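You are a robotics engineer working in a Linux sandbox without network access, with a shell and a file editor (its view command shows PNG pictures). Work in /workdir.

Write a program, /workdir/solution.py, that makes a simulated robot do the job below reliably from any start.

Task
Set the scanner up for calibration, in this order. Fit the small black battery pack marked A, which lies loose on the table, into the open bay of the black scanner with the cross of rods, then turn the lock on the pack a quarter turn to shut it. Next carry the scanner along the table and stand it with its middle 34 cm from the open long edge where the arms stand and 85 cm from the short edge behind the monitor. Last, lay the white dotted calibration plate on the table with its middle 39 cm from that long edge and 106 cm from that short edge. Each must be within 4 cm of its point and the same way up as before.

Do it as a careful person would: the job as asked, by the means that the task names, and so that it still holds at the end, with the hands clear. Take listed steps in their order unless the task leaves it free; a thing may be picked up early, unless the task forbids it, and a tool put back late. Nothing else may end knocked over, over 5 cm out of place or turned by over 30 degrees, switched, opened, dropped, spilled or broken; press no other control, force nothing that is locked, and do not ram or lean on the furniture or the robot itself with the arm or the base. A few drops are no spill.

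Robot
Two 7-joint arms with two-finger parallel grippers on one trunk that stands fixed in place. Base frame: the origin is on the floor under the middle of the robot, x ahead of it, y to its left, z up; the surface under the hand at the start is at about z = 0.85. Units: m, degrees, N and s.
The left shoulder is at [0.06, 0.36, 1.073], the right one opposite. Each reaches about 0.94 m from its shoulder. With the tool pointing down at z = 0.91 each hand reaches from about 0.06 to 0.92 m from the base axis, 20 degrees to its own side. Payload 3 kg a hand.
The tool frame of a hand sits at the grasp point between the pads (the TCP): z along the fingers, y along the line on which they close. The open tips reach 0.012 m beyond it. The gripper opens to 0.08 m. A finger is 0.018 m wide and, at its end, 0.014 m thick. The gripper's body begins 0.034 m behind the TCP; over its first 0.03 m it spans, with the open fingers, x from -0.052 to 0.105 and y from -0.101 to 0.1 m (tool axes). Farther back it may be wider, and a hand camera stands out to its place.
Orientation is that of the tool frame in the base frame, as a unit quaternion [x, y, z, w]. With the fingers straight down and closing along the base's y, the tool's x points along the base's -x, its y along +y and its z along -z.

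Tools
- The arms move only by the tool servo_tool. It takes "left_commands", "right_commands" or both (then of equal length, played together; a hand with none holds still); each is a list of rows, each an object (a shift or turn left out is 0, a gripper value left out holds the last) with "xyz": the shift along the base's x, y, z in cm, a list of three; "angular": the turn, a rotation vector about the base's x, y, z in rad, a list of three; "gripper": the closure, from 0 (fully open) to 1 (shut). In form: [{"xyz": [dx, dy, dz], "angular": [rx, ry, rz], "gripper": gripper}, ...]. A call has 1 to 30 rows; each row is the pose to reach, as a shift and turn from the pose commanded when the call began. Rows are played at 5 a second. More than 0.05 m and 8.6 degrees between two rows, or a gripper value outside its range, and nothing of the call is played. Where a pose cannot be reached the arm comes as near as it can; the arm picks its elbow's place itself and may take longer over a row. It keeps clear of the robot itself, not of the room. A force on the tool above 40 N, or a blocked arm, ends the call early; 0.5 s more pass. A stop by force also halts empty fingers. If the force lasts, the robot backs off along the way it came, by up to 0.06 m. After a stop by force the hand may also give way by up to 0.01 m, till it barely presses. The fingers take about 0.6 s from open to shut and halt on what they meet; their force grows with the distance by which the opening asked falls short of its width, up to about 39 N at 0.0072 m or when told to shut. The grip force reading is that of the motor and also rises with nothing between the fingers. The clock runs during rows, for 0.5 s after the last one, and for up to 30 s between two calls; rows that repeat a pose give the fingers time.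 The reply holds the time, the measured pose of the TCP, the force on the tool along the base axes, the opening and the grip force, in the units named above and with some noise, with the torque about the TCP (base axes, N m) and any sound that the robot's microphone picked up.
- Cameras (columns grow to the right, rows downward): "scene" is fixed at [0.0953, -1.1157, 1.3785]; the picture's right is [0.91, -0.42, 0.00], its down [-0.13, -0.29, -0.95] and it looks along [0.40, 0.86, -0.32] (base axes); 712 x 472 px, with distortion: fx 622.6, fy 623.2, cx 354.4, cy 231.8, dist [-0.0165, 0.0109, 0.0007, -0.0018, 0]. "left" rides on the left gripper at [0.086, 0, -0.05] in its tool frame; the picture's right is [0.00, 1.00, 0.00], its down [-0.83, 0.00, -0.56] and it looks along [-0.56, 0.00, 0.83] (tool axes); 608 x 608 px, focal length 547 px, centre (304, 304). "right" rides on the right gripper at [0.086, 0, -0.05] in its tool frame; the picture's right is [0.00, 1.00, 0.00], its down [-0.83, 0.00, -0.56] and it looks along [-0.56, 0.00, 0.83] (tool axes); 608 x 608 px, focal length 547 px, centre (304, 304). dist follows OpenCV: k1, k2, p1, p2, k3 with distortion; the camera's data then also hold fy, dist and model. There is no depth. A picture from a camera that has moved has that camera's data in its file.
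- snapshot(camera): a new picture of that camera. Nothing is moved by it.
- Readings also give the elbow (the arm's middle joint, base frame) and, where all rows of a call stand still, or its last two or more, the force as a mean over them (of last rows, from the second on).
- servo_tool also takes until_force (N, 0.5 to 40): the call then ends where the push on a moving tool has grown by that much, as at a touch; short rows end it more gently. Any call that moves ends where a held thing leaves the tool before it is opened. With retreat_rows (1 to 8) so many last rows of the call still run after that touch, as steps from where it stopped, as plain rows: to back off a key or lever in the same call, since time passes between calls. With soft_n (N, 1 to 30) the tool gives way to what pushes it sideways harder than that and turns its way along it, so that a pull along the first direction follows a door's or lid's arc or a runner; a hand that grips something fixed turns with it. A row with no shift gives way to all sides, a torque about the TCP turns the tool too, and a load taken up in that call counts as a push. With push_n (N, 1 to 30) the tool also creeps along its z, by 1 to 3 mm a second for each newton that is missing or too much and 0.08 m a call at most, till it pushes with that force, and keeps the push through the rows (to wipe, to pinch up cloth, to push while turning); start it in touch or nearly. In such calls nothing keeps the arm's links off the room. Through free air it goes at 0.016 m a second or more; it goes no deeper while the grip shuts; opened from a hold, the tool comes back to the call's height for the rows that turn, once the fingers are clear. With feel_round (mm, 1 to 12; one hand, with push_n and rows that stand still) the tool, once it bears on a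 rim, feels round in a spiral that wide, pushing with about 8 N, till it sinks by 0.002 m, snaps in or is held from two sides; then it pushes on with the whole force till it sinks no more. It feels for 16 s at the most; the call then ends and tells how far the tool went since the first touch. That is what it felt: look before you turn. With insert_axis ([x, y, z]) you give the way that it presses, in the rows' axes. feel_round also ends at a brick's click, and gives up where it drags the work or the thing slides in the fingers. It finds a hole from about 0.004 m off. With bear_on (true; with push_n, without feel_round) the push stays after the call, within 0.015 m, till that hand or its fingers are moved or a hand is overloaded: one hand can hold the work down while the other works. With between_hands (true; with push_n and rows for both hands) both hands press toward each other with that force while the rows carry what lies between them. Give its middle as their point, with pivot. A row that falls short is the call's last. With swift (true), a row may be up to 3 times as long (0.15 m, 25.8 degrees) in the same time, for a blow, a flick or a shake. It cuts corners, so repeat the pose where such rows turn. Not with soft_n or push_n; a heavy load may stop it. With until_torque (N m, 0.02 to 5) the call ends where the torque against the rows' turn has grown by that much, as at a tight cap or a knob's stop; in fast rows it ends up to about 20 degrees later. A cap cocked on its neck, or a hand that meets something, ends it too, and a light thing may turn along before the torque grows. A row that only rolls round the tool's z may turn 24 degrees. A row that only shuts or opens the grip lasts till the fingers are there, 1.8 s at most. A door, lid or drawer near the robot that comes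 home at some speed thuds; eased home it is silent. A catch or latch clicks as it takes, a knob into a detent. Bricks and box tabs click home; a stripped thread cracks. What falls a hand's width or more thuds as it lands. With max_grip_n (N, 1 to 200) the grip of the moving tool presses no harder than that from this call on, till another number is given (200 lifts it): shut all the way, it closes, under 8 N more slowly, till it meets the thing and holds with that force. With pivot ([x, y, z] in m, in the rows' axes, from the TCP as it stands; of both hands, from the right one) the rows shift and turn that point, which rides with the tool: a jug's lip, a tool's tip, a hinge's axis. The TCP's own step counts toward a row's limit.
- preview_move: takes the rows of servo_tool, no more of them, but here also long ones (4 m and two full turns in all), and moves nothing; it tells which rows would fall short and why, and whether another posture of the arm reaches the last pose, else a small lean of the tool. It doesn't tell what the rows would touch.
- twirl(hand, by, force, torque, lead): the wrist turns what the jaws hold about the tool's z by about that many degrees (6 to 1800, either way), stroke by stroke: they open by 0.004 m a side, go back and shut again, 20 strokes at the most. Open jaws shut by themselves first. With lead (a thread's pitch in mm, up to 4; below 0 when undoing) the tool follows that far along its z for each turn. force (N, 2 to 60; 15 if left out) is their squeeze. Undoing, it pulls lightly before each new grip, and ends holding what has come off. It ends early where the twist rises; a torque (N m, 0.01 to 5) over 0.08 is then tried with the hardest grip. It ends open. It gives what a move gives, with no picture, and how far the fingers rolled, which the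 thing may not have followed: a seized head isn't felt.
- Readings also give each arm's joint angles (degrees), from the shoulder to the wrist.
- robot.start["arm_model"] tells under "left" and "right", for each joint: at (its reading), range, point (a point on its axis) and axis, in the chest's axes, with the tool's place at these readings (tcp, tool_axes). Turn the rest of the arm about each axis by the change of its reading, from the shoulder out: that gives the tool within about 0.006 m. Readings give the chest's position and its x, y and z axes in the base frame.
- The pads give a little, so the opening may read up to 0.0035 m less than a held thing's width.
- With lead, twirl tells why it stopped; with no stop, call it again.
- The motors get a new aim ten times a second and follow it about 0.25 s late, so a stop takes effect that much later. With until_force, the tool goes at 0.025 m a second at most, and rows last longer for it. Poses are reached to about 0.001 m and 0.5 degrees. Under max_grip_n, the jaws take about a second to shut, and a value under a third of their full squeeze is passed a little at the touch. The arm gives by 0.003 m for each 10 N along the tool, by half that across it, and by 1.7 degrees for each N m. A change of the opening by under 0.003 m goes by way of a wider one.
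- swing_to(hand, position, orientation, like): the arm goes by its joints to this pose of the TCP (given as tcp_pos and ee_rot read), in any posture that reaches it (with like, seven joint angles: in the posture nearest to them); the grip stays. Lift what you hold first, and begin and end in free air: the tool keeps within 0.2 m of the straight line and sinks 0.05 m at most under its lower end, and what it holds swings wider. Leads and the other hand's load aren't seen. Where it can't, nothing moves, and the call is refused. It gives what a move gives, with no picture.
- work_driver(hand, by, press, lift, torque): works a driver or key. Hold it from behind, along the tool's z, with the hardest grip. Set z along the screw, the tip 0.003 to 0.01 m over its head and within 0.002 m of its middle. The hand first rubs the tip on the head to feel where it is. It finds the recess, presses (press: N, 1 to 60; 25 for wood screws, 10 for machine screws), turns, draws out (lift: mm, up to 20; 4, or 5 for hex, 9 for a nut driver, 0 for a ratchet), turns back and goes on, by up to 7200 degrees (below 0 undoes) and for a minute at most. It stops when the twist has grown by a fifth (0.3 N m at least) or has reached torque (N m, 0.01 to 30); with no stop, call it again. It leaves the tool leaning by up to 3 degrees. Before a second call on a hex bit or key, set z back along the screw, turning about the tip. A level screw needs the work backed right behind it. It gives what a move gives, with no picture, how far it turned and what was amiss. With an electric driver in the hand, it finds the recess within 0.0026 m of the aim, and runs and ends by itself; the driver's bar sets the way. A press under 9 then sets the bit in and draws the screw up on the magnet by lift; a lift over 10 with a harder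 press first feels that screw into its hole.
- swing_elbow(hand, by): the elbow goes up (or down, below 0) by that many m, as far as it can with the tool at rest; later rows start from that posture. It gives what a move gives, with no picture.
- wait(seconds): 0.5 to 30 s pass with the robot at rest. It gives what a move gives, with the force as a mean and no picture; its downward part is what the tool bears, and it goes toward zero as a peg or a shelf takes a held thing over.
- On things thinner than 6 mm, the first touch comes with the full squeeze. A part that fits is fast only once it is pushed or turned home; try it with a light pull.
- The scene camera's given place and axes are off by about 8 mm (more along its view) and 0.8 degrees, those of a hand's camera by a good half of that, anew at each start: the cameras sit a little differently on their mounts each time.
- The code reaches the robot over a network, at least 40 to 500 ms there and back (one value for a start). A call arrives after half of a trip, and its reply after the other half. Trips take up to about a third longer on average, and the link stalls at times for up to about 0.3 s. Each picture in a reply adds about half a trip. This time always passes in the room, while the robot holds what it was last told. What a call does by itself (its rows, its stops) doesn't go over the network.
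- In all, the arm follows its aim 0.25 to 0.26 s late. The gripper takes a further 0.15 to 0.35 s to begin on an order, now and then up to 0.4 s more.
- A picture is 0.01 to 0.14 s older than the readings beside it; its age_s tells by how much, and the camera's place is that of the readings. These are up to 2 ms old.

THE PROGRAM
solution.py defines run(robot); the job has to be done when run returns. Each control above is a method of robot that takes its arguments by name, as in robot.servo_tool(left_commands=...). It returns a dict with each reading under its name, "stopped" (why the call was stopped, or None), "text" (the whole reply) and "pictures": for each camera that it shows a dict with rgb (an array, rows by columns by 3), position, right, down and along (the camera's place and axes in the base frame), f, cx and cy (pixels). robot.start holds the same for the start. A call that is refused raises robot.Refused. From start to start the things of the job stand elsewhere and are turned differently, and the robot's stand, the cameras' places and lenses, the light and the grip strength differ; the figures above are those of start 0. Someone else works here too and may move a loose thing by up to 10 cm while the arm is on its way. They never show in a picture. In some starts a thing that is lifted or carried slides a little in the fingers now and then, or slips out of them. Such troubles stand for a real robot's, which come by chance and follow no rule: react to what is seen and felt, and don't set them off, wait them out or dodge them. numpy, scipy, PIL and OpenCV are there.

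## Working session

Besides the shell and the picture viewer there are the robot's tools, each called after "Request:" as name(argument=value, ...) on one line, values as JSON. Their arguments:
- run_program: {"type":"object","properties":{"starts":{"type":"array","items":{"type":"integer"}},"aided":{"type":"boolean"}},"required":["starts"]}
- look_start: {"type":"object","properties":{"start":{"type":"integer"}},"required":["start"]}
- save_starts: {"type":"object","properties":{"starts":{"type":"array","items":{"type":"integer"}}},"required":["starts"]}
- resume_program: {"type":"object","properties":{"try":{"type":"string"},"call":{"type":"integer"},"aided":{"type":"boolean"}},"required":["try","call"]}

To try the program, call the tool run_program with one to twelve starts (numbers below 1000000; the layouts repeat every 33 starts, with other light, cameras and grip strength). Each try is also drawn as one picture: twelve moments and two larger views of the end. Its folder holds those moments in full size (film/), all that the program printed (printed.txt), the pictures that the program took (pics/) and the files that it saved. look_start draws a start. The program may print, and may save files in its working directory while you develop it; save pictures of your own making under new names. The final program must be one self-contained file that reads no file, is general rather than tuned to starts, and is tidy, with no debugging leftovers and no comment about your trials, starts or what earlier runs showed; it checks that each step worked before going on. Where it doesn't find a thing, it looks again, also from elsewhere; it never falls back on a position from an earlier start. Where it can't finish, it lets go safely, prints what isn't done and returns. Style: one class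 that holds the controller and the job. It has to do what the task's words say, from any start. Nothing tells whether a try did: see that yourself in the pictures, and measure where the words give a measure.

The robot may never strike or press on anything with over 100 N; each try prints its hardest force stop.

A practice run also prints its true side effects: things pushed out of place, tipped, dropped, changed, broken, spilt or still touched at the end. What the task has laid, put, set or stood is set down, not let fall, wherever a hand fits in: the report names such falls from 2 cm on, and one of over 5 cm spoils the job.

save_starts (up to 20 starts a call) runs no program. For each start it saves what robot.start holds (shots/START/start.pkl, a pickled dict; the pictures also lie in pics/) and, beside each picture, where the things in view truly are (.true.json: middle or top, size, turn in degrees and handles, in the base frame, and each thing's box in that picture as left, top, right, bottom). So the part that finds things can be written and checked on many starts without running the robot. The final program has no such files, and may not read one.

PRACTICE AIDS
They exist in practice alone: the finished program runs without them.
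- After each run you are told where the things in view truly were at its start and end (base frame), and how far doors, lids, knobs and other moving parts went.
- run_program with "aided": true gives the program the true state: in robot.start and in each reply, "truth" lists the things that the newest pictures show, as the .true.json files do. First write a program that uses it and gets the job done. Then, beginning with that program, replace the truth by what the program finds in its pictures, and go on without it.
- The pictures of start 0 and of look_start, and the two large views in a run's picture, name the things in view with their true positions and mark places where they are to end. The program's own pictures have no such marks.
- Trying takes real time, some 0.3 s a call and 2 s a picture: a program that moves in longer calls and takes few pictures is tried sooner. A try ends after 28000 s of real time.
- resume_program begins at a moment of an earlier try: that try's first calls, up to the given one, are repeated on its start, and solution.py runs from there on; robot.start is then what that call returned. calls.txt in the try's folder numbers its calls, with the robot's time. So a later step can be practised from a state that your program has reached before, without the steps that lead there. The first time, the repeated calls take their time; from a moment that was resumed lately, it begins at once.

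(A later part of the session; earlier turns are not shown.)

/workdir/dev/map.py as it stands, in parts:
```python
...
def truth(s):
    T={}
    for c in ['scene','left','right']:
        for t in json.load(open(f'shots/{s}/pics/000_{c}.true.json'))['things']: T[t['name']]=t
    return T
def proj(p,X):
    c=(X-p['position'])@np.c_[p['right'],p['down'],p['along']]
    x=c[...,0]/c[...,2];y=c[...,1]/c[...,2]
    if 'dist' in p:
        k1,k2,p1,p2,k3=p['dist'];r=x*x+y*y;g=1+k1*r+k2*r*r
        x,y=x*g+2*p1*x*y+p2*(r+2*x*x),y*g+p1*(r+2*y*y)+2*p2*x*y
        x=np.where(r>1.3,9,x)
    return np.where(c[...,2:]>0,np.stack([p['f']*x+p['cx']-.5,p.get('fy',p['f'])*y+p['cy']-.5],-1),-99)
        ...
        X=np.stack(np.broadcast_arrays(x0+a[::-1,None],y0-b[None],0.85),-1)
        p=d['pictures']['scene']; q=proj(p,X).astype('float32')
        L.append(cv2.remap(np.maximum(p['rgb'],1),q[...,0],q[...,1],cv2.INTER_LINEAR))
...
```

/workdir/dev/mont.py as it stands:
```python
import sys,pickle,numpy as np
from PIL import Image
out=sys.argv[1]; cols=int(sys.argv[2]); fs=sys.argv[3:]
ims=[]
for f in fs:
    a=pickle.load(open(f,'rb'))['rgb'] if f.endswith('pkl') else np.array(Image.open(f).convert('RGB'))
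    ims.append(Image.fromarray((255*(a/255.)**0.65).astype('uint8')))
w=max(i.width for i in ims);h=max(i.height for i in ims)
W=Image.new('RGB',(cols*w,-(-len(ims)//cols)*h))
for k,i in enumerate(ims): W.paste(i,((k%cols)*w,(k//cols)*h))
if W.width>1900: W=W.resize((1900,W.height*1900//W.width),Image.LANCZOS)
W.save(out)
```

View /workdir/pics/a.png

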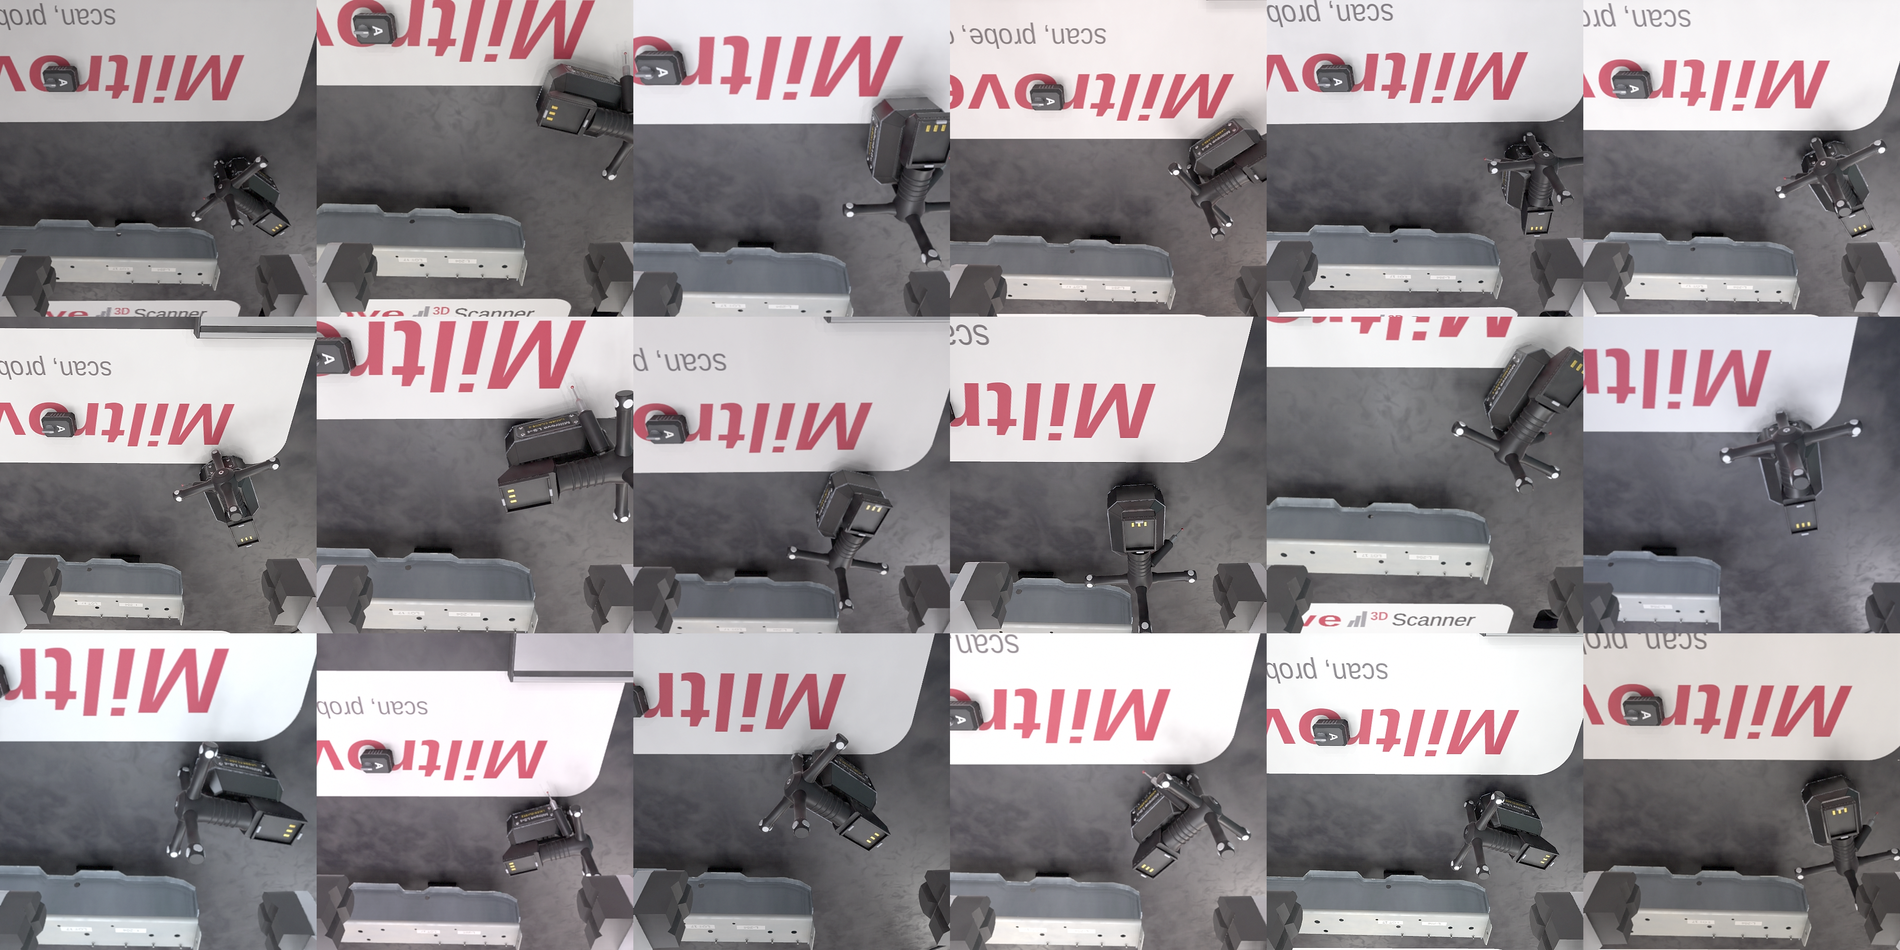

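```bash
cd /workdir; cat > main.py <<'E'
"""Fit and lock the scanner's battery pack, then bring the scanner and the plate to their points.

Poses are 4 x 4 matrices in the base frame; lengths are in m and angles in degrees.
"""
import itertools
from collections import namedtuple

import cv2
import numpy as np
from scipy.optimize import least_squares
from scipy.spatial.transform import Rotation


# ---------------------------------------------------------------------------- geometry

def frame(xyz=(0, 0, 0), yaw=0.0, pitch=0.0):
    """The pose at xyz, turned by yaw about z and then by pitch about its own x."""
    pose = np.eye(4)
    pose[:3, :3] = Rotation.from_euler("xz", [pitch, yaw], degrees=True).as_matrix()
    pose[:3, 3] = xyz
    return pose


def twist(six):
    """The pose given by a shift and a rotation vector (rad)."""
    pose = np.eye(4)
    pose[:3, :3] = Rotation.from_rotvec(six[3:]).as_matrix()
    pose[:3, 3] = six[:3]
    return pose


def downward(xyz=(0, 0, 0), yaw=0.0):
    """The tool at xyz with its fingers down; at yaw 0 its camera looks toward +x."""
    return frame(xyz, yaw) @ np.diag([-1.0, 1.0, -1.0, 1.0])


def raised(pose, height):
    return frame((0, 0, height)) @ pose


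def at_height(pose, z):
    return raised(pose, z - pose[2, 3])


def apply(pose, points):
    return np.asarray(points, float) @ pose[:3, :3].T + pose[:3, 3]


def heading(vector):
    return np.degrees(np.arctan2(vector[1], vector[0]))


def wrapped(angle, around=0.0):
    return (angle - around + 180) % 360 - 180 + around


def gap(a, b):
    """The distance and the angle between two poses."""
    turn = Rotation.from_matrix(a[:3, :3].T @ b[:3, :3]).magnitude()
    return np.linalg.norm(a[:3, 3] - b[:3, 3]), np.degrees(turn)


def near(a, b, distance, angle):
    apart, turned = gap(a, b)
    return apart < distance and turned < angle


def lean_and_yaw(tool):
    """Split a tool's orientation into its lean from the vertical (rotation vector) and its yaw."""
    axis = np.cross([0, 0, -1.0], tool[:3, 2])
    sine = np.linalg.norm(axis)
    lean = axis / max(sine, 1e-9) * np.arctan2(sine, -tool[2, 2])
    return lean, heading(-Rotation.from_rotvec(-lean).apply(tool[:3, 0]))


def leaned(tool, lean):
    """The tool turned about its own point by a rotation vector in the base axes."""
    pose = tool.copy()
    pose[:3, :3] = Rotation.from_rotvec(lean).as_matrix() @ tool[:3, :3]
    return pose


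inverse = np.linalg.inv

# ---------------------------------------------------------------------------- the robot

LEFT, RIGHT = "left", "right"
SHOULDER = {LEFT: np.array([0.06, 0.36, 1.073]), RIGHT: np.array([0.06, -0.36, 1.073])}
WRIST_SENSE = {LEFT: 1, RIGHT: -1}      # the tool's yaw for each degree of the last joint
WRIST_MIDDLE = -45.0                    # the middle of that joint's range
WRIST_REACH = 0.705                     # from shoulder to wrist, short of a stretched arm
HAND_LENGTH, WRIST_OFFSET = 0.207, 0.088
OPENING, FINGERTIP = 0.08, 0.012
HAND_CAMERA = np.array([[0, -0.8271, -0.5621, 0.086], [1, 0, 0, 0],
                        [0, -0.5621, 0.8271, -0.05], [0, 0, 0, 1]])

# ---------------------------------------------------------------------------- the things

# Table frame: its origin is on the table top, where the two edges of the task meet;
# x runs in from the long edge and -y runs in from the short edge.
TABLE_Z = 0.85
SCANNER_POINT, PLATE_POINT = (0.34, -0.85, 0), (0.39, -1.06, 0)
BANNER_FAR_SIDE, BANNER_END = 0.30, -0.338      # the white banner printed on the table top
TRAVEL_Z = TABLE_Z + 0.225                      # a hand with the pack passes over everything

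# Pack frame: its origin is the middle of the underside, +y is the end with the contacts.
PACK_SIZE = np.array([0.036, 0.05, 0.03])
PACK_GRIP = downward((0, 0, 0.024), -90)
LOCK_PIVOT = (0, -0.011, 0.03)
LOCK_SHUT = -90.0                               # the wing's turn from its open position
WING_GRIP = downward((0, 0, 0.016), -90)

# Scanner frame: its origin is on the table under its middle, +y runs from the rods to the bay.
SEAT = frame((0, 0.0508, 0.105))                # the pack's pose when it is home
HANDLE_GRIP = frame((0, -0.0075, 0.097), pitch=-11) @ downward(yaw=-90)
HANDLE_WIDTH = 0.035

# Plate frame: its origin is the middle of the dotted face.
PLATE_Z = TABLE_Z + 0.016

# ---------------------------------------------------------------------------- vision

View = namedtuple("View", "layers pose matrix")
Mark = namedtuple("Mark", "pose layer image scale")


def box(x, y, width, height):
    return [(x + a * width / 2, y + b * height / 2) for a, b in ((-1, -1), (1, -1), (1, 1), (-1, 1))]


def disc(x, y, radius):
    return [(x + radius * np.cos(a), y + radius * np.sin(a)) for a in np.linspace(0, 2 * np.pi, 32)]


def draw_mark(pose, layer, size, light, dark=(), scale=0.25):
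    """A flat pattern on a thing, drawn from polygons. Size, polygons and scale are in mm."""
    fine = 8
    pixels = np.round(np.array(size) / scale).astype(int)
    image = np.zeros(pixels[::-1] * fine, np.float32)
    for value, polygons in ((1, light), (0, dark)):
        for polygon in polygons:
            corners = (np.array(polygon) / scale + pixels / 2) * fine - 0.5
            cv2.fillPoly(image, [np.round(corners).astype(np.int32)], value)
    return Mark(pose, layer, cv2.resize(image, tuple(pixels), interpolation=cv2.INTER_AREA), scale / 1000)


LETTER = draw_mark(
    frame((0, 0.0075, 0.03)), "grey", (18, 18),
    [[(-5.9, -6), (-1.4, 6), (1.4, 6), (5.9, -6), (3.4, -6), (2.3, -2.9), (-2.3, -2.9), (-3.4, -6)]],
    [[(-1.7, -1), (1.7, -1), (0, 4.1)]])
NOTCH = draw_mark(frame((0, 0.025, 0.005), 180, 90), "grey", (18, 6), [box(0, 0, 12, 2.2)])
STRIPE = draw_mark(frame((0, 0.006, 0.012)), "grey", (4, 8), [box(0, 0, 1.2, 6)])
CONTACTS = draw_mark(frame((0, 0.0672, 0.1055)), "gold", (26, 26), [box(x, 0, 3, 7) for x in (-8, 0, 8)])
ROD_DOTS = [draw_mark(frame((x, -0.0632, 0.1005)), "grey", (13, 13), [disc(0, 0, 4.7)])
            for x in (-0.079, 0.079)]
PLATE_FACE = draw_mark(
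    frame(), "spots", (150, 150),
    [disc(12.85 * column, 13.3 * row - 27, 2.6) for column in range(-4, 5) for row in range(6)], scale=1.0)


def make_view(picture, mount):
    """A picture's layers (grey, and how golden) with the pose of the camera that took it."""
    red, green, blue = np.moveaxis(picture["rgb"].astype(np.float32), 2, 0)
    pose = np.eye(4)
    pose[:3] = np.column_stack([picture[key] for key in ("right", "down", "along", "position")])
    matrix = np.array([[picture["f"], 0, picture["cx"] - 0.5], [0, picture["f"], picture["cy"] - 0.5], [0, 0, 1]])
    grey = (green + blue) / 2
    filled = cv2.morphologyEx(grey, cv2.MORPH_CLOSE, np.ones((25, 25), np.uint8))
    layers = {"grey": grey, "gold": np.maximum(np.minimum(red, green) - blue, 0),
              "spots": np.clip(filled - grey, 10, 70)}
    return View(layers, pose @ mount, matrix)


def project(view, points):
    pixels = apply(inverse(view.pose), points) @ view.matrix.T
    return pixels[..., :2] / np.maximum(pixels[..., 2:], 1e-6)


def on_level(view, pixels, z):
    """Where the rays through these pixels meet the level z."""
    pixels = np.atleast_2d(pixels)
    rays = np.column_stack([pixels, np.ones(len(pixels))]) @ inverse(view.matrix).T @ view.pose[:3, :3].T
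    return view.pose[:3, 3] + rays * (z - view.pose[2, 3]) / np.minimum(rays[:, 2:], -1e-3)


def plane_map(plane, size, scale):
    """The 4 x 3 matrix from a pixel of a flattened picture to its point in the base frame."""
    return plane @ np.array([[scale, 0, -scale * (size[0] - 1) / 2], [0, scale, -scale * (size[1] - 1) / 2],
                             [0, 0, 0], [0, 0, 1]])


def flatten(view, layer, plane, size, scale, border=cv2.BORDER_REPLICATE):
    """The picture as it lies on the xy plane of a pose, centred on its origin."""
    warp = view.matrix @ (inverse(view.pose) @ plane_map(plane, size, scale))[:3]
    return cv2.warpPerspective(view.layers[layer], warp, (int(size[0]), int(size[1])),
                               flags=cv2.INTER_LINEAR | cv2.WARP_INVERSE_MAP, borderMode=border,
                               borderValue=np.nan)


def blurred(image, sigma):
    return cv2.GaussianBlur(image, (0, 0), sigma)


def normalised(image, noise=0.0):
    image = image - image.mean()
    return image / np.sqrt(np.sum(image ** 2) + image.size * noise ** 2 + 1e-9)


def correlate(image, pattern, noise=2.0):
    """The best normalised correlation of a pattern with an image, and its shift from the centre."""
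    ones = np.ones_like(pattern)
    total = cv2.matchTemplate(image, ones, cv2.TM_CCORR)
    spread = cv2.matchTemplate(image * image, ones, cv2.TM_CCORR) - total ** 2 / ones.size
    scores = cv2.matchTemplate(image, normalised(pattern), cv2.TM_CCORR)
    _, score, _, corner = cv2.minMaxLoc(scores / np.sqrt(np.maximum(spread, 0) + ones.size * noise ** 2))
    return score, corner - (np.array(scores.shape[::-1]) - 1) / 2


def search(view, mark, guess, radius, turns=(0,)):
    """Shift and turn a thing in the plane of its mark till the mark fits: (score, pose)."""
    scale = 2 * mark.scale
    pattern = blurred(cv2.resize(mark.image, None, fx=0.5, fy=0.5, interpolation=cv2.INTER_AREA), 0.9)
    size = np.array(pattern.shape[::-1])
    plane = guess @ mark.pose
    image = blurred(flatten(view, mark.layer, plane, size + 2 * int(radius / scale), scale), 0.7)
    found = []
    for turn in turns:
        turning = cv2.getRotationMatrix2D((size - 1) / 2, -float(turn), 1)
        score, shift = correlate(image, cv2.warpAffine(pattern, turning, size))
        found.append((score, plane @ frame((*shift * scale, 0), turn) @ inverse(mark.pose)))
    return max(found, key=lambda item: item[0])


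def search_level(view, mark, z, turns=range(0, 360, 10)):
    """Search a whole picture for a thing that stands upright on the level z: (score, pose)."""
    level = z + mark.pose[2, 3]
    middle = on_level(view, view.matrix[:2, 2], level)[0]
    radius = min(0.3, 0.9 * (view.pose[2, 3] - level))
    return search(view, mark, frame((*middle[:2], z)), radius, turns)


def misfit(view, mark, pose, sigma=1.6):
    """The difference between a mark and what the picture shows where it should be."""
    seen = flatten(view, mark.layer, pose @ mark.pose, mark.image.shape[::-1], mark.scale)
    return (normalised(blurred(seen, sigma)) - normalised(blurred(mark.image, sigma))).ravel()


def likeness(view, mark, pose):
    return 1 - np.sum(misfit(view, mark, pose) ** 2) / 2


def refine(view, marks, pose, free=(0, 1, 5)):
    """Fit a thing's pose to its marks; free names the shifts (0 to 2) and turns (3 to 5) to fit."""
    centre = frame(marks[0].pose[:3, 3])
    units = np.array([1e-3] * 3 + [1e-2] * 3)

    def moved(values):
        six = np.zeros(6)
        six[list(free)] = values
        return pose @ centre @ twist(six * units) @ inverse(centre)

    def residual(values, sigma):
        return np.concatenate([misfit(view, mark, moved(values), sigma) for mark in marks])

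    def slopes(values, sigma):
        return np.column_stack([(residual(values + step, sigma) - residual(values - step, sigma)) / 0.3
                                for step in 0.15 * np.eye(len(free))])

    values = np.zeros(len(free))
    for sigma in (4.0, 1.6):
        values = least_squares(residual, values, slopes, args=(sigma,), max_nfev=15, ftol=1e-4).x
    return moved(values)


def fit_rods(view, anchor, scanner):
    """Turn the scanner about a mark already found till the dots on its rods fit too, or None."""
    turned = [scanner @ anchor.pose @ frame(yaw=turn) @ inverse(anchor.pose) for turn in np.arange(-9, 9.1, 0.75)]
    scanner = max(turned, key=lambda pose: sum(search(view, dot, pose, 0.0015)[0] for dot in ROD_DOTS))
    dots = [dot for dot in ROD_DOTS if search(view, dot, scanner, 0.003)[0] > 0.7]
    return (len(dots), refine(view, [anchor] + dots, scanner)) if dots else (0, None)


def see_empty_scanner(view):
    score, scanner = search_level(view, CONTACTS, TABLE_Z, range(0, 180, 6))
    if score < 0.7:
        return None
    scanner = refine(view, [CONTACTS], scanner)
    reverse = scanner @ CONTACTS.pose @ frame(yaw=180) @ inverse(CONTACTS.pose)
    return max((fit_rods(view, CONTACTS, pose) for pose in (scanner, reverse)), key=lambda item: item[0])[1]


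def see_pack(view, z=TABLE_Z):
    score, pack = search_level(view, LETTER, z)
    if score < 0.7:
        return None
    pack = refine(view, [LETTER], pack)
    return pack if likeness(view, LETTER, pack) > 0.8 else None


def see_loaded_scanner(view):
    pack = see_pack(view, TABLE_Z + SEAT[2, 3])
    if pack is None:
        return None
    return fit_rods(view, LETTER._replace(pose=SEAT @ LETTER.pose), pack @ inverse(SEAT))[1]


def see_held_pack(view, guess):
    """The pack between the fingers, where it may have slid and tipped since the guess."""
    _, pack = search(view, LETTER, guess, 0.02)
    pivot = frame(LETTER.pose[:3, 3])
    tipped = [pack @ pivot @ frame(pitch=pitch) @ inverse(pivot) for pitch in range(-24, 25, 2)]
    pack = max(tipped, key=lambda pose: likeness(view, NOTCH, pose) + likeness(view, LETTER, pose))
    pack = refine(view, [NOTCH, LETTER], pack, free=(0, 1, 2, 3, 5))
    return pack if likeness(view, LETTER, pack) > 0.8 else None


def see_wing(view, pack):
    """The turn of the lock's wing from its open position, or None."""
    score, turn = max((search(view, STRIPE, pack @ frame(LOCK_PIVOT, turn), 0.001)[0], turn)
                      for turn in range(-110, 21, 2))
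    return turn if score > 0.6 else None


def see_plate(view):
    score, plate = search_level(view, PLATE_FACE, PLATE_Z, range(0, 180, 2))
    return plate if score > 0.6 else None


def see_table(view):
    """The table's frame, from the far side and the end of its white banner, or None."""
    size, scale = (400, 400), 0.002
    plane = frame(on_level(view, view.matrix[:2, 2], TABLE_Z)[0])
    image = flatten(view, "grey", plane, size, scale, cv2.BORDER_CONSTANT)
    white = np.nanpercentile(image, 95)
    _, labels, stats, _ = cv2.connectedComponentsWithStats((image > 0.65 * white).astype(np.uint8))
    depth = cv2.distanceTransform((labels > 0).astype(np.uint8), cv2.DIST_L2, 3)
    banner = (labels == labels.flat[depth.argmax()]).astype(np.uint8)
    outline = max(cv2.findContours(banner, cv2.RETR_EXTERNAL, cv2.CHAIN_APPROX_NONE)[0], key=len)[:, 0]
    beside_dark = cv2.dilate((image < 0.4 * white).astype(np.uint8), np.ones((5, 5), np.uint8))
    outline = outline[beside_dark[outline[:, 1], outline[:, 0]] > 0]
    if len(outline) < 100:
        return None
    points = (np.column_stack([outline, np.ones(len(outline))]) @ plane_map(plane, size, scale).T)[:, :3]
    found = []
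    for yaw in np.arange(-25, 25.1, 0.25):
        turned = apply(frame(yaw=-yaw), points)[:, :2]
        sides = np.percentile(turned, 98, axis=0)
        support = np.exp(-((turned - sides) / 0.003) ** 2).sum(axis=0) * scale
        found.append((support.sum(), support.min(), yaw, *sides))
    length, shorter, yaw, far_side, end = max(found)
    if length < 0.2 or shorter < 0.03:
        return None
    return frame(yaw=yaw) @ frame((far_side - BANNER_FAR_SIDE, end - BANNER_END, TABLE_Z))


def match_print(first, second, plane, radius):
    """Pixels of two views that show the same corners of the print on the table."""
    size, scale, half = (700, 900), 0.0005, 20
    images = [flatten(view, "grey", plane, size, scale, cv2.BORDER_CONSTANT) for view in (first, second)]
    shared = np.isfinite(images[0] + images[1]).astype(np.uint8)
    shared = cv2.erode(shared, np.ones((2 * (half + radius) + 3,) * 2, np.uint8), borderValue=0)
    one, two = (blurred(np.nan_to_num(image), 1.5) for image in images)
    corners = cv2.goodFeaturesToTrack(one, 80, 0.04, 15, mask=shared, blockSize=9)
    pairs = []
    for x, y in [] if corners is None else corners[:, 0].astype(int):
        patch = one[y - half:y + half + 1, x - half:x + half + 1]
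        reach = half + radius
        scores = cv2.matchTemplate(two[y - reach:y + reach + 1, x - reach:x + reach + 1], patch, cv2.TM_CCOEFF_NORMED)
        _, score, _, (column, row) = cv2.minMaxLoc(scores)
        if patch.std() < 15 or score < 0.95 or not 0 < min(row, column) <= max(row, column) < 2 * radius:
            continue
        peak = scores[row - 1:row + 2, column - 1:column + 2]
        slope = np.array([peak[1, 2] - peak[1, 0], peak[2, 1] - peak[0, 1]]) / 2
        mixed = (peak[0, 2] + peak[2, 0] - peak[0, 0] - peak[2, 2]) / 4
        curve = np.array([[3 * score - peak[1].sum(), mixed], [mixed, 3 * score - peak[:, 1].sum()]])
        blunt, sharp = np.linalg.eigvalsh(curve)
        if blunt > 0.15 * sharp > 0:
            shift = np.array([column, row]) - radius + np.linalg.solve(curve, slope)
            pairs.append([(x, y, 1), (x + shift[0], y + shift[1], 1)])
    points = (np.reshape(pairs, (-1, 2, 3)) @ plane_map(plane, size, scale).T)[..., :3]
    return project(first, points[:, 0]), project(second, points[:, 1])


def fit_mount(views, plane):
    """How the hand's camera sits on its mount, so that its views of the table agree; or None."""
    def mounted(six):
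        return [view._replace(pose=view.pose @ twist(six)) for view in views]

    def residual(six, matches):
        moved = mounted(six)
        apart = [(on_level(moved[i], one, TABLE_Z) - on_level(moved[j], two, TABLE_Z))[:, :2].ravel() / 2e-4
                 for (i, j), (one, two) in matches.items()]
        return np.concatenate(apart + [six[:3] / 0.005, six[3:] / 0.01])

    six = np.zeros(6)
    for radius in (44, 10, 3):
        moved = mounted(six)
        matches = {(i, j): match_print(moved[i], moved[j], plane, radius)
                   for i, j in itertools.combinations(range(len(views)), 2)}
        for loss in ("soft_l1", "cauchy"):
            six = least_squares(residual, six, loss=loss, x_scale=1e-3, args=(matches,)).x
    return twist(six) if np.sum(np.abs(residual(six, matches)) < 3) > 100 else None


# ---------------------------------------------------------------------------- the job

class ScannerSetup:
    """The controller and the job. A step that meets a setback raises RuntimeError and is tried anew."""

    def __init__(self, robot):
        self.robot = robot
        self.readings = robot.start
        self.mount = {LEFT: np.eye(4), RIGHT: np.eye(4)}
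        self.table = self.scanner = self.pack = self.plate = None

    # ------------------------------------------------------------------------ moving

    def tool(self, hand):
        pose = frame(self.readings[f"{hand}_tcp_pos"])
        pose[:3, :3] = Rotation.from_quat(self.readings[f"{hand}_ee_rot"]).as_matrix()
        return pose

    def width(self, hand):
        return self.readings[f"{hand}_width"]

    def play(self, hand, rows, **options):
        """Play rows on one hand; returns why the call was stopped, or None."""
        self.readings = self.robot.servo_tool(**{f"{hand}_commands": rows}, **options)
        return self.readings["stopped"]

    def grip(self, hand, opening, force=200):
        closure = float(np.clip(1 - opening / OPENING, 0, 1))
        self.play(hand, [{"gripper": closure}] * 3, max_grip_n=force)
        return self.width(hand)

    def weight(self, hand):
        self.readings = self.robot.wait(seconds=1.0)
        return -self.readings[f"{hand}_mean force"][2]

    @staticmethod
    def bearing(hand, pose):
        return heading(pose[:3, 3] - SHOULDER[hand])

    @staticmethod
    def stretch(hand, tool):
        """The distance from the shoulder to the wrist that this pose of the tool needs."""
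        behind = tool[:3, 3] - HAND_LENGTH * tool[:3, 2] - SHOULDER[hand]
        along = behind @ tool[:3, 2]
        return np.hypot(along, np.sqrt(behind @ behind - along ** 2) - WRIST_OFFSET)

    def within_reach(self, hand, tool):
        """The pose with the fingers pointing outward as far as the arm's length demands."""
        axis = -frame(yaw=self.bearing(hand, tool))[:3, 1]
        poses = [leaned(tool, axis * np.radians(angle)) for angle in range(0, 41)]
        return next((pose for pose in poses if self.stretch(hand, pose) <= WRIST_REACH), poses[-1])

    def path(self, hand, target, speed, turn_speed):
        """Poses along a straight, eased way to the target, turning the way that the wrist can go."""
        start = self.tool(hand)
        (lean, yaw), (end_lean, end_yaw) = lean_and_yaw(start), lean_and_yaw(target)
        wrist = self.readings[f"{hand}_joint angles"][6]
        yaw = wrapped(yaw, self.bearing(hand, start) + WRIST_SENSE[hand] * wrist)
        middle = self.bearing(hand, target) + WRIST_SENSE[hand] * WRIST_MIDDLE
        end_yaw = wrapped(end_yaw, middle + np.clip(yaw - middle, -6, 6))
        distance = gap(start, target)[0]
        angle = np.hypot(end_yaw - yaw, np.degrees(np.linalg.norm(end_lean - lean)))
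        count = int(np.ceil(5 * max(distance / speed, angle / turn_speed))) + 2
        steps = np.minimum(np.minimum(np.arange(count) + 1, count - np.arange(count)), 3)
        return [leaned(downward(start[:3, 3] + part * (target[:3, 3] - start[:3, 3]), yaw + part * (end_yaw - yaw)),
                       lean + part * (end_lean - lean)) for part in np.cumsum(steps) / steps.sum()]

    def glide(self, hand, target, speed=0.18, turn_speed=38.0, **options):
        """Go straight toward a pose; returns why the move was stopped, or None."""
        poses = self.path(hand, target, speed, turn_speed) + [target]
        for first in range(0, len(poses), 22):
            start = self.tool(hand)
            rows = [{"xyz": (100 * (pose[:3, 3] - start[:3, 3])).tolist(),
                     "angular": Rotation.from_matrix(pose[:3, :3] @ start[:3, :3].T).as_rotvec().tolist()}
                    for pose in poses[first:first + 22]]
            stopped = self.play(hand, rows, **options)
            if stopped:
                return stopped
        return None

    def move(self, hand, target, tolerance=0.01, **options):
        """Go to a pose through free air, and correct till the tool is there."""
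        for _ in range(3):
            stopped = self.glide(hand, target, **options)
            if stopped:
                raise RuntimeError(stopped)
            if near(self.tool(hand), target, tolerance, 600 * tolerance):
                return
        if not near(self.tool(hand), target, tolerance + 0.002, 600 * tolerance + 1.5):
            raise RuntimeError(f"the {hand} hand does not reach its pose")

    def rise(self, hand, z=TRAVEL_Z):
        if self.tool(hand)[2, 3] < z - 0.01:
            self.move(hand, self.within_reach(hand, at_height(self.tool(hand), z)), speed=0.12)

    def travel(self, hand, target, tolerance=0.01):
        """Go to a pose in the air by way of a height that clears the things on the table."""
        if not near(at_height(self.tool(hand), 0), at_height(target, 0), 0.015, 20):
            self.rise(hand)
            if target[2, 3] < TRAVEL_Z - 0.01:
                self.move(hand, self.within_reach(hand, at_height(target, TRAVEL_Z)), 0.03)
        self.move(hand, self.within_reach(hand, target), tolerance)

    def park(self, hand):
        self.travel(hand, downward((0.45, SHOULDER[hand][1], TRAVEL_Z + 0.1)))

    # ------------------------------------------------------------------------ looking

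    def look(self, hand):
        return make_view(self.robot.snapshot(camera=hand)["pictures"][hand], self.mount[hand])

    def look_at(self, hand, point, yaw, height=0.33, lean=0.0):
        """Take a picture that has the point in its middle, from so high over the table."""
        tool = downward(yaw=yaw) @ twist([0, 0, 0, 0, np.radians(lean), 0])
        camera = tool @ HAND_CAMERA
        distance = (point[2] - TABLE_Z - height - camera[2, 3]) / camera[2, 2]
        tool[:3, 3] = point - camera[:3, 3] - distance * camera[:3, 2]
        self.travel(hand, tool, 0.03)
        self.play(hand, [{}] * 2)
        return self.look(hand)

    def find(self, hand, see, name, points):
        """Look at one place after another, and from several sides, till the thing is seen."""
        for turn, point in itertools.product((0, -35, 35), points):
            pose = see(self.look_at(hand, np.asarray(point), turn))
            if pose is not None:
                return pose
        raise RuntimeError(f"the {name} is not to be seen")

    def places(self, last, z, spots):
        """Where to look for a thing: where it was last seen, then at these spots of the table."""
        points = [] if last is None else [(*last[:2, 3], z)]
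        return points + [(*apply(self.table, (*spot, 0))[:2], z) for spot in spots]

    def hover(self, hand, see, pose, above):
        """Bring the hand over a thing and look again, following it till it is seen to stay put."""
        for _ in range(4):
            self.travel(hand, above(pose))
            view = self.look(hand)
            before, pose = pose, see(view)
            if pose is None:
                raise RuntimeError("the thing is no longer where it was seen")
            if near(before, pose, 0.012, 8):
                return pose, view
        raise RuntimeError("the thing does not stay put")

    def survey(self):
        """Find the table's edges and calibrate the left camera on the print of the table top."""
        self.park(RIGHT)
        self.mount[LEFT] = np.eye(4)
        corner = self.look_at(LEFT, np.array([0.64, 0.33, TABLE_Z]), 0, 0.38, 10)
        self.table = see_table(corner)
        if self.table is None:
            raise RuntimeError("the table's banner is not to be seen")
        middle = apply(self.table, (0.21, -0.68, 0))
        views = [self.look_at(LEFT, middle, *angles) for angles in (
            (0, 0.225, 30), (65, 0.225, 10), (0, 0.225, -5), (-75, 0.225, 0), (-150, 0.225, 15))]
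        mount = fit_mount(views + [corner], frame(middle))
        if mount is None:
            raise RuntimeError("the camera's views of the table do not agree")
        self.mount[LEFT] = mount
        self.table = see_table(corner._replace(pose=corner.pose @ mount))

    # ------------------------------------------------------------------------ the pack

    def find_scanner(self, see):
        spots = [(0.36, -0.43), (0.25, -0.4), (0.36, -0.65), (0.36, -0.85)]
        self.scanner = self.find(LEFT, see, "scanner", self.places(self.scanner, TABLE_Z + 0.1, spots))

    @staticmethod
    def over_bay(scanner):
        return at_height(scanner @ SEAT @ PACK_GRIP, TRAVEL_Z)

    def pick_pack(self):
        spots = [(0.24, -0.7), (0.24, -0.45), (0.42, -0.7), (0.42, -0.4), (0.3, -0.95)]
        self.pack = self.find(LEFT, see_pack, "pack", self.places(self.pack, TABLE_Z, spots))
        self.grip(LEFT, 0.07)
        self.pack, _ = self.hover(LEFT, see_pack, self.pack, lambda pack: raised(pack @ PACK_GRIP, 0.05))
        grasp = self.pack @ PACK_GRIP
        self.move(LEFT, raised(grasp, 0.035), 0.002)
        self.move(LEFT, grasp, 0.001, until_force=6)
        if abs(self.grip(LEFT, 0) - PACK_SIZE[0]) > 0.003:
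            raise RuntimeError("the fingers missed the pack")

    def insert_pack(self):
        self.scanner, view = self.hover(LEFT, see_empty_scanner, self.scanner, self.over_bay)
        for height in (0.03, 0.02, 0.02):
            pack = see_held_pack(view, self.tool(LEFT) @ inverse(PACK_GRIP))
            if pack is None:
                raise RuntimeError("the pack is not seen in the fingers")
            held = inverse(pack) @ self.tool(LEFT)
            self.move(LEFT, raised(self.scanner @ SEAT @ held, height), 0.0005, speed=0.06)
            view = self.look(LEFT)
            score, scanner = search(view, CONTACTS, self.scanner, 0.005)
            if score < 0.7:
                raise RuntimeError("the bay is no longer under the pack")
            self.scanner = refine(view, [CONTACTS], scanner, free=(0, 1))
        home = self.scanner @ SEAT @ held
        self.glide(LEFT, raised(home, -0.004), speed=0.008, until_force=5)
        print("touch", self.tool(LEFT)[:3, 3] - home[:3, 3])
        self.play(LEFT, [{}] * 10, push_n=10)
        print("pushed", self.tool(LEFT)[:3, 3] - home[:3, 3])
        if self.tool(LEFT)[2, 3] > home[2, 3] + 0.003:
            self.play(LEFT, [{}] * 10, push_n=10, feel_round=3)
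            print("felt", self.tool(LEFT)[:3, 3] - home[:3, 3])
        self.grip(LEFT, 0.06)
        self.move(LEFT, raised(self.tool(LEFT), 0.04), speed=0.05)

    def fit_pack(self):
        self.find_scanner(see_empty_scanner)
        if self.width(LEFT) < 0.03 or self.readings["left_grip_force"] < 10:
            self.pick_pack()
        self.insert_pack()

    def shut_lock(self):
        self.scanner, view = self.hover(LEFT, see_loaded_scanner, self.scanner, self.over_bay)
        pack = self.scanner @ SEAT
        turn = see_wing(view, pack)
        self.grip(LEFT, 0.022)
        grasp = pack @ frame(LOCK_PIVOT, turn) @ WING_GRIP
        if wrapped(lean_and_yaw(grasp)[1] - self.bearing(LEFT, grasp), 90) > 90:
            grasp = grasp @ frame(yaw=180)
        self.travel(LEFT, raised(grasp, 0.02), 0.001)
        self.look(LEFT)
        self.move(LEFT, grasp, 0.001, speed=0.02, until_force=5)
        if not 0.002 < self.grip(LEFT, 0, 20) < 0.008:
            raise RuntimeError("the fingers missed the lock")
        self.glide(LEFT, self.tool(LEFT) @ frame(yaw=turn - LOCK_SHUT + 3), turn_speed=20, until_torque=0.3)
        self.grip(LEFT, 0.022)
        self.move(LEFT, raised(self.tool(LEFT), 0.03), speed=0.05)
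        self.scanner, view = self.hover(LEFT, see_loaded_scanner, self.scanner, self.over_bay)
        see_wing(view, self.scanner @ SEAT)

    # ------------------------------------------------------------------------ the scanner

    def carry_scanner(self):
        self.grip(LEFT, 0.058)
        self.scanner, _ = self.hover(LEFT, see_loaded_scanner, self.scanner, self.over_bay)
        grasp = self.scanner @ HANDLE_GRIP
        self.move(LEFT, self.within_reach(LEFT, raised(grasp, 0.11)))
        self.move(LEFT, raised(grasp, 0.06), 0.001, speed=0.08)
        self.look(LEFT)
        self.move(LEFT, grasp, 0.001, until_force=5)
        if abs(self.grip(LEFT, 0) - HANDLE_WIDTH) > 0.004:
            raise RuntimeError("the fingers missed the handle")
        self.look(LEFT)
        self.move(LEFT, raised(grasp, 0.03), speed=0.04)
        if self.weight(LEFT) < 6:
            raise RuntimeError("the scanner did not come up")
        goal = frame(apply(self.table, SCANNER_POINT))
        goal = goal @ frame(yaw=self.bearing(LEFT, goal) + 90)
        while self.stretch(LEFT, raised(goal @ HANDLE_GRIP, 0.05)) > WRIST_REACH + 0.005:
            goal = goal @ frame((0, 0.001, 0))
        self.move(LEFT, raised(goal @ HANDLE_GRIP, 0.03), speed=0.1, turn_speed=30)
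        self.look(LEFT)
        self.glide(LEFT, raised(goal @ HANDLE_GRIP, -0.008), speed=0.015, until_force=7)
        self.grip(LEFT, 0.058)
        self.move(LEFT, raised(self.tool(LEFT), 0.06), until_force=8)
        self.scanner = goal
        self.scanner, _ = self.hover(LEFT, see_loaded_scanner, self.scanner, self.over_bay)
        self.park(LEFT)

    # ------------------------------------------------------------------------ the plate

    def lay_plate(self):
        spots = [(0.32, -1.17), (0.2, -1.2), (0.45, -1.17)]
        goal = apply(self.table, PLATE_POINT)
        self.plate = self.find(RIGHT, see_plate, "plate", self.places(self.plate, PLATE_Z, spots))
        way = np.append((goal - self.plate[:3, 3])[:2], 0)
        lead = 0.02 * way / np.linalg.norm(way)
        self.grip(RIGHT, 0)
        touch = self.within_reach(RIGHT, downward(self.plate[:3, 3] + lead + (0, 0, FINGERTIP), 50))
        self.travel(RIGHT, raised(touch, 0.03))
        self.look(RIGHT)
        self.glide(RIGHT, raised(touch, -0.006), speed=0.015, until_force=4)
        self.glide(RIGHT, raised(self.tool(RIGHT), -0.003), speed=0.005)
        print("press", self.weight(RIGHT))
        self.glide(RIGHT, frame(way) @ self.tool(RIGHT), speed=0.04)
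        self.rise(RIGHT)
        self.plate = self.find(RIGHT, see_plate, "plate", [goal])
        self.park(RIGHT)

    def run(self):
        for step in (self.survey, self.fit_pack, self.shut_lock, self.carry_scanner, self.lay_plate):
            for _ in range(3):
                try:
                    step()
                    break
                except RuntimeError as setback:
                    print(f"{step.__name__}: {setback}")
            else:
                return


def run(robot):
    ScannerSetup(robot).run()
E
cat > dev/wrap.py <<'E'


# ======== development wrapper
import pickle as _pk, time as _tm, functools as _ft
_G={'n':0,'T':{},'t':0}
_LOG=open('log.txt','w')
_print=print
def _log(*a): _print(*a,file=_LOG,flush=True)
def print(*a): _log('PRINT',*a); _print(*[str(x)[:150] for x in a])
np.set_printoptions(precision=4,suppress=True,linewidth=200)
def _truth(o):
    for t in o.get('truth') or []:
        n=t['name']
        if n in('laser scanner','battery pack','calibration plate','scanner battery lock','scanning table middle'):
            old=_G['T'].get(n); _G['T'][n]=t
            if n=='scanner battery lock':
                if not old or old['now']!=t['now']: _log('      TRUE lock',t['now'])
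            elif old!=t: _log('      TRUE',n,t.get('centre',t.get('top')),t['yaw'],t.get('tilt'))
class _R:
    def __init__(s,r): s._r=r; s.start=r.start; s.Refused=r.Refused; _truth(r.start)
    def __getattr__(s,name):
        def f(**k):
            _G['n']+=1
            o=getattr(s._r,name)(**k)
            if name=='snapshot':
                _truth(o); c=k['camera']; p=dict(o['pictures'][c]); p['truth']=dict(_G['T']); p['mount']=_G['job'].mount.get(c); p['tool']=_G['job'].tool(c) if c!='scene' else None
                _pk.dump(p,open(f"v{_G['n']:03d}.pkl",'wb')); _log(f"#{_G['n']} snap {c}")
            elif 'time' in o:
                h='right' if 'right_commands' in k or k.get('hand')=='right' else 'left' if name!='wait' else _G.get('h','left'); _G['h']=h
                ex=[l for l in o['text'].split('\n') if not l.startswith(('left_','right_','chest','time','left joints','right joints'))]
                T=frame(o[h+'_tcp_pos']); T[:3,:3]=Rotation.from_quat(o[h+'_ee_rot']).as_matrix(); l,y=lean_and_yaw(T)
                _log(f"#{_G['n']} t={o['time']} {name[:5]} {h[0]}{len(k.get(h+'_commands',[]))} {o[h+'_tcp_pos']} y{y:.1f} l{np.degrees(np.linalg.norm(l)):.1f} F{o.get(h+'_mean force',o[h+'_force'])} Tz{o[h+'_ft_torque'][2]} w{o[h+'_width']} q{[round(x) for x in o[h+'_joint angles']]}",{a:b for a,b in k.items() if 'commands' not in a} or '',ex or '')
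                _truth(o)
            else: _log(f"#{_G['n']} {name}",o['text'])
            return o
        return f
def _wrap(name,thing,off):
    fn=globals()[name]
    @_ft.wraps(fn)
    def f(*a,**k):
        t0=_tm.process_time(); r=fn(*a,**k); dt=_tm.process_time()-t0; e=''
        if isinstance(r,np.ndarray) and r.shape==(4,4):
            t=_G['T'].get(thing); c=apply(r,off)
            if t: e=f"err {np.round((c-t.get('centre',t.get('top')))*1000,1)} {wrapped(heading(r[:3,0])-t['yaw']):.1f}"
            _log(f"   SEE {name} {c} yaw {heading(r[:3,0]):.1f} tilt {np.degrees(np.arccos(min(1,r[2,2]))):.1f} {e} ({dt:.1f}s)")
        else: _log(f"   SEE {name} {r} ({dt:.1f}s)")
        return r
    globals()[name]=f
for _a in [('see_empty_scanner','laser scanner',(0,0,.089)),('see_loaded_scanner','laser scanner',(0,0,.089)),('see_pack','battery pack',(0,0,.015)),('see_held_pack','battery pack',(0,0,.015)),
           ('see_plate','calibration plate',(0,0,-.008)),('see_table','scanning table middle',(.385,-.9,0)),('see_wing','',(0,0,0)),('fit_mount','',(0,0,0))]:
    if _a[0] in globals(): _wrap(*_a)
def run(robot):
    _G['job']=ScannerSetup(_R(robot)); _G['job'].run()
E
cat > dev/t1.py <<'E'
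import sys,pickle,time; sys.path[:0]=['.','dev']
from main import *
from map import truth
np.set_printoptions(precision=1,suppress=True,linewidth=200)
def e(r,t,off): return 'None' if r is None else f"{(apply(r,off)-t.get('centre',t.get('top')))[:2]*1000} {wrapped(heading(r[:3,0])-t['yaw']):.1f}" if t else '?'
for s in range(0,14):
    d=pickle.load(open(f'shots/{s}/start.pkl','rb')); T=truth(s); v=make_view(d['pictures']['left'],np.eye(4)); t0=time.time()
    print(s,'S',e(see_empty_scanner(v),T['laser scanner'],(0,0,0)),'P',e(see_pack(v),T.get('battery pack'),(0,0,0)),'T',e(see_table(v),T['scanning table middle'],(.385,-.9,0)),'L',e(see_plate(make_view(d['pictures']['right'],np.eye(4))),T['calibration plate'],(0,0,0)),round(time.time()-t0,1))
E
python dev/t1.py
```

```text
0 S None P [-1.6 -0.3] 0.9 T None L None 2.6
1 S [-1.4 -7.2] -0.2 P [ 7.3 -0.9] 0.5 T None L None 3.0
2 S [-0.3 -3.2] 0.6 P [2.5 2.8] 0.0 T None L None 3.4
3 S [5.5 1.7] -0.2 P [ 4.9 -1.6] 0.2 T None L None 2.6
4 S None P [3.3 3.8] -0.2 T None L None 2.8
5 S [-7.2 -2.6] 0.8 P [-1.1 -0.5] 0.9 T None L [12.4 -7.3] -180.0 2.9
6 S [-2. -4.] -0.6 P [0.1 1.1] -0.1 T [-6.   6.1] 0.0 L None 2.9
7 S [-0.2 -3.1] -0.9 P [2.8 7.9] -0.6 T [-6.   5.5] -0.5 L None 3.1
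8 S [-0.5  1.1] 0.1 P [2.  4.6] 0.3 T None L None 2.6
9 S [-6.9 -2.5] -0.1 P [-2.6 -2.4] 0.5 T [-6.6  7.4] 0.5 L None 2.7
10 S [-1.3 -0.4] -0.6 P None T [-2.3  8.6] 0.0 L None 2.6
11 S [-4.9  3.9] -0.1 P None T None L None 2.8
12 S [ 0.9 -0. ] -0.1 P None T [-10.   11.8] -0.5 L None 2.9
13 S [ 3.9 -3.8] -0.4 P None T [-1.6  8.7] 0.0 L None 2.6
```

```bash
cd /workdir; cat main.py dev/wrap.py > solution.py
```

```text
(no output)
```

Request:
run_program(starts=[3], aided=true)

```text
start 3: the program crashed; ended at 33 s after 19 calls; force stops 0; side effects: none; picture: runs/006_start3/film.png
truly, at the start (base frame, m): laser scanner middle [0.703, 0.417, 0.939], turned 92.0 degrees; scanner battery lock middle [0.6, 0.089, 0.885], turned to 90.0 degrees (shut 0.0, open 90.0); scanning table middle top [0.775, -0.07, 0.85], turned 0.0 degrees; calibration plate middle [0.658, -0.249, 0.858], turned -177.0 degrees; scanning table near end top [0.78, -0.23, 0.85], turned 0.0 degrees; battery pack middle [0.6, 0.1, 0.865], turned 0.0 degrees; upright monitor middle [0.64, 0.711, 1.185], turned 0.0 degrees
truly, at the end (base frame, m): laser scanner middle [0.703, 0.417, 0.939], turned 92.0 degrees; scanner battery lock middle [0.6, 0.089, 0.885], turned to 90.0 degrees (shut 0.0, open 90.0); scanning table middle top [0.775, -0.07, 0.85], turned 0.0 degrees; calibration plate middle [0.658, -0.249, 0.858], turned -177.0 degrees; scanning table near end top [0.78, -0.23, 0.85], turned 0.0 degrees; battery pack middle [0.6, 0.1, 0.865], turned 0.0 degrees; pressed steel rail middle [0.97, 0.006, 0.937], turned -2.0 degrees; scan button middle [0.722, -0.55, 0.904], slid to -0.0 (shut 0.0, open 0.003)
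truly, parts that move: scanner battery lock turns from 0 (shut) to 90 (open) degrees: 90 at the start, 90 to 90 on the way, 90 at the end; scan button slides from 0 (shut) to 3 (open) mm: -0 at the start, -0 to -0 on the way, -0 at the end
Traceback (most recent call last):
  File "solution.py", line 753, in run
    _G['job']=ScannerSetup(_R(robot)); _G['job'].run()
                                       ~~~~~~~~~~~~~^^
  File "solution.py", line 691, in run
    step()
    ~~~~^^
  File "solution.py", line 614, in fit_pack
    self.find_scanner(see_empty_scanner)
    ~~~~~~~~~~~~~~~~~^^^^^^^^^^^^^^^^^^^
  File "solution.py", line 572, in find_scanner
    self.scanner = self.find(LEFT, see, "scanner", self.places(self.scanner, TABLE_Z + 0.1, spots))
                                                   ~~~~~~~~~~~^^^^^^^^^^^^^^^^^^^^^^^^^^^^^^^^^^^^
  File "solution.py", line 537, in places
    return points + [(*apply(self.table, (*spot, 0))[:2], z) for spot in spots]
                       ~~~~~^^^^^^^^^^^^^^^^^^^^^^^^
  File "solution.py", line 46, in apply
    return np.asarray(points, float) @ pose[:3, :3].T + pose[:3, 3]
                                       ~~~~^^^^^^^^
TypeError: 'NoneType' object is not subscriptable
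```

```bash
cd /workdir; cut -c1-260 runs/*_start3/log.txt | sed 's/ q\[[^]]*\]//; s/, /,/g'
```

```text
      TRUE laser scanner [0.703,0.417,0.939] 92.0 0
      TRUE lock 90.0
      TRUE scanning table middle [0.775,-0.07,0.85] 0.0 None
      TRUE calibration plate [0.658,-0.249,0.858] -177.0 0
      TRUE battery pack [0.6,0.1,0.865] 0.0 0
#1 t=2.5 servo r9 [0.4485,-0.3596,1.1752] y-0.0 l0.0 F[0.5,0.4,0.6] Tz0.0 w0.0798  
#2 t=4.8 servo l7 [0.5159,0.3316,1.2314] y-0.2 l9.9 F[0.3,0.4,0.4] Tz0.03 w0.08  
#3 t=6.1 servo l2 [0.516,0.3314,1.2313] y-0.2 l9.9 F[0.32,0.3,-0.08] Tz-0.02 w0.08  
#4 snap left
   SEE see_table [ 0.7742 -0.0567  0.85  ] yaw 0.0 tilt 0.0 err [-0.8 13.3  0. ] 0.0 (0.0s)
#5 t=9.8 servo l11 [0.6264,0.1615,1.0734] y0.1 l29.9 F[-0.5,0.5,0.1] Tz-0.04 w0.08  
#6 t=11.1 servo l2 [0.6263,0.1617,1.0734] y0.1 l29.9 F[-0.08,0.08,0.08] Tz-0.03 w0.08  
#7 snap left
#8 t=15.1 servo l13 [0.5764,0.1149,1.0756] y65.2 l10.2 F[-0.5,0.6,-0.6] Tz-0.01 w0.08  
#9 t=16.4 servo l2 [0.5766,0.115,1.0757] y65.2 l10.2 F[0.1,-0.11,0.16] Tz-0.02 w0.08  
#10 snap left
#11 t=20.3 servo l12 [0.4717,0.1628,1.0765] y-0.1 l5.0 F[0.1,0.3,0.2] Tz0.03 w0.08  
#12 t=21.6 servo l2 [0.4719,0.1628,1.0765] y-0.1 l5.0 F[-0.15,-0.06,0.01] Tz-0.01 w0.08  
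#13 snap left
#14 t=25.6 servo l13 [0.5713,0.2619,1.0734] y-75.0 l0.1 F[0.6,0.1,-0.1] Tz-0.01 w0.08  
#15 t=26.9 servo l2 [0.5712,0.2618,1.0735] y-74.9 l0.2 F[-0.01,-0.01,0.14] Tz0.0 w0.08  
#16 snap left
#17 t=31.2 servo l14 [0.6291,0.1793,1.0734] y-150.3 l14.9 F[0.1,-0.4,-0.3] Tz0.02 w0.08  
#18 t=32.5 servo l2 [0.6291,0.1794,1.0735] y-150.3 l14.9 F[-0.17,0.13,0.06] Tz-0.03 w0.08  
#19 snap left
   SEE fit_mount [-0.0002 -0.0078  0.0005] yaw 0.3 tilt 0.5  (2.5s)
   SEE see_table None (0.0s)
```

```bash
cd /workdir; python dev/mont.py pics/a.png 6 runs/006_start3/v*.pkl; python - <<'E'
import pickle
from main import *
p=pickle.load(open('runs/006_start3/v004.pkl','rb')); v=make_view(p,np.eye(4))
im=flatten(v,'grey',frame((.64,.33,.85)),(400,400),.002,cv2.BORDER_CONSTANT); print(np.nanpercentile(im,[5,25,50,75,95])); print(im[150,215:240].round()); print(im[275:300,140].round())
E
```

```text
[ 32.23291016  52.79321289  72.46875    149.1217041  253.86669922]
[254. 254. 254. 254. 253. 254. 254. 254. 254. 221.  80.  83.  81.  82.
  81.  82.  84.  84.  84.  84.  81.  81.  82.  82.  81.]
[249. 249. 247. 247. 247. 248. 247. 247. 246. 246. 246. 247. 229.  44.
  44.  43.  44.  44.  43.  43.  43.  43.  43.  45.  44.]
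```

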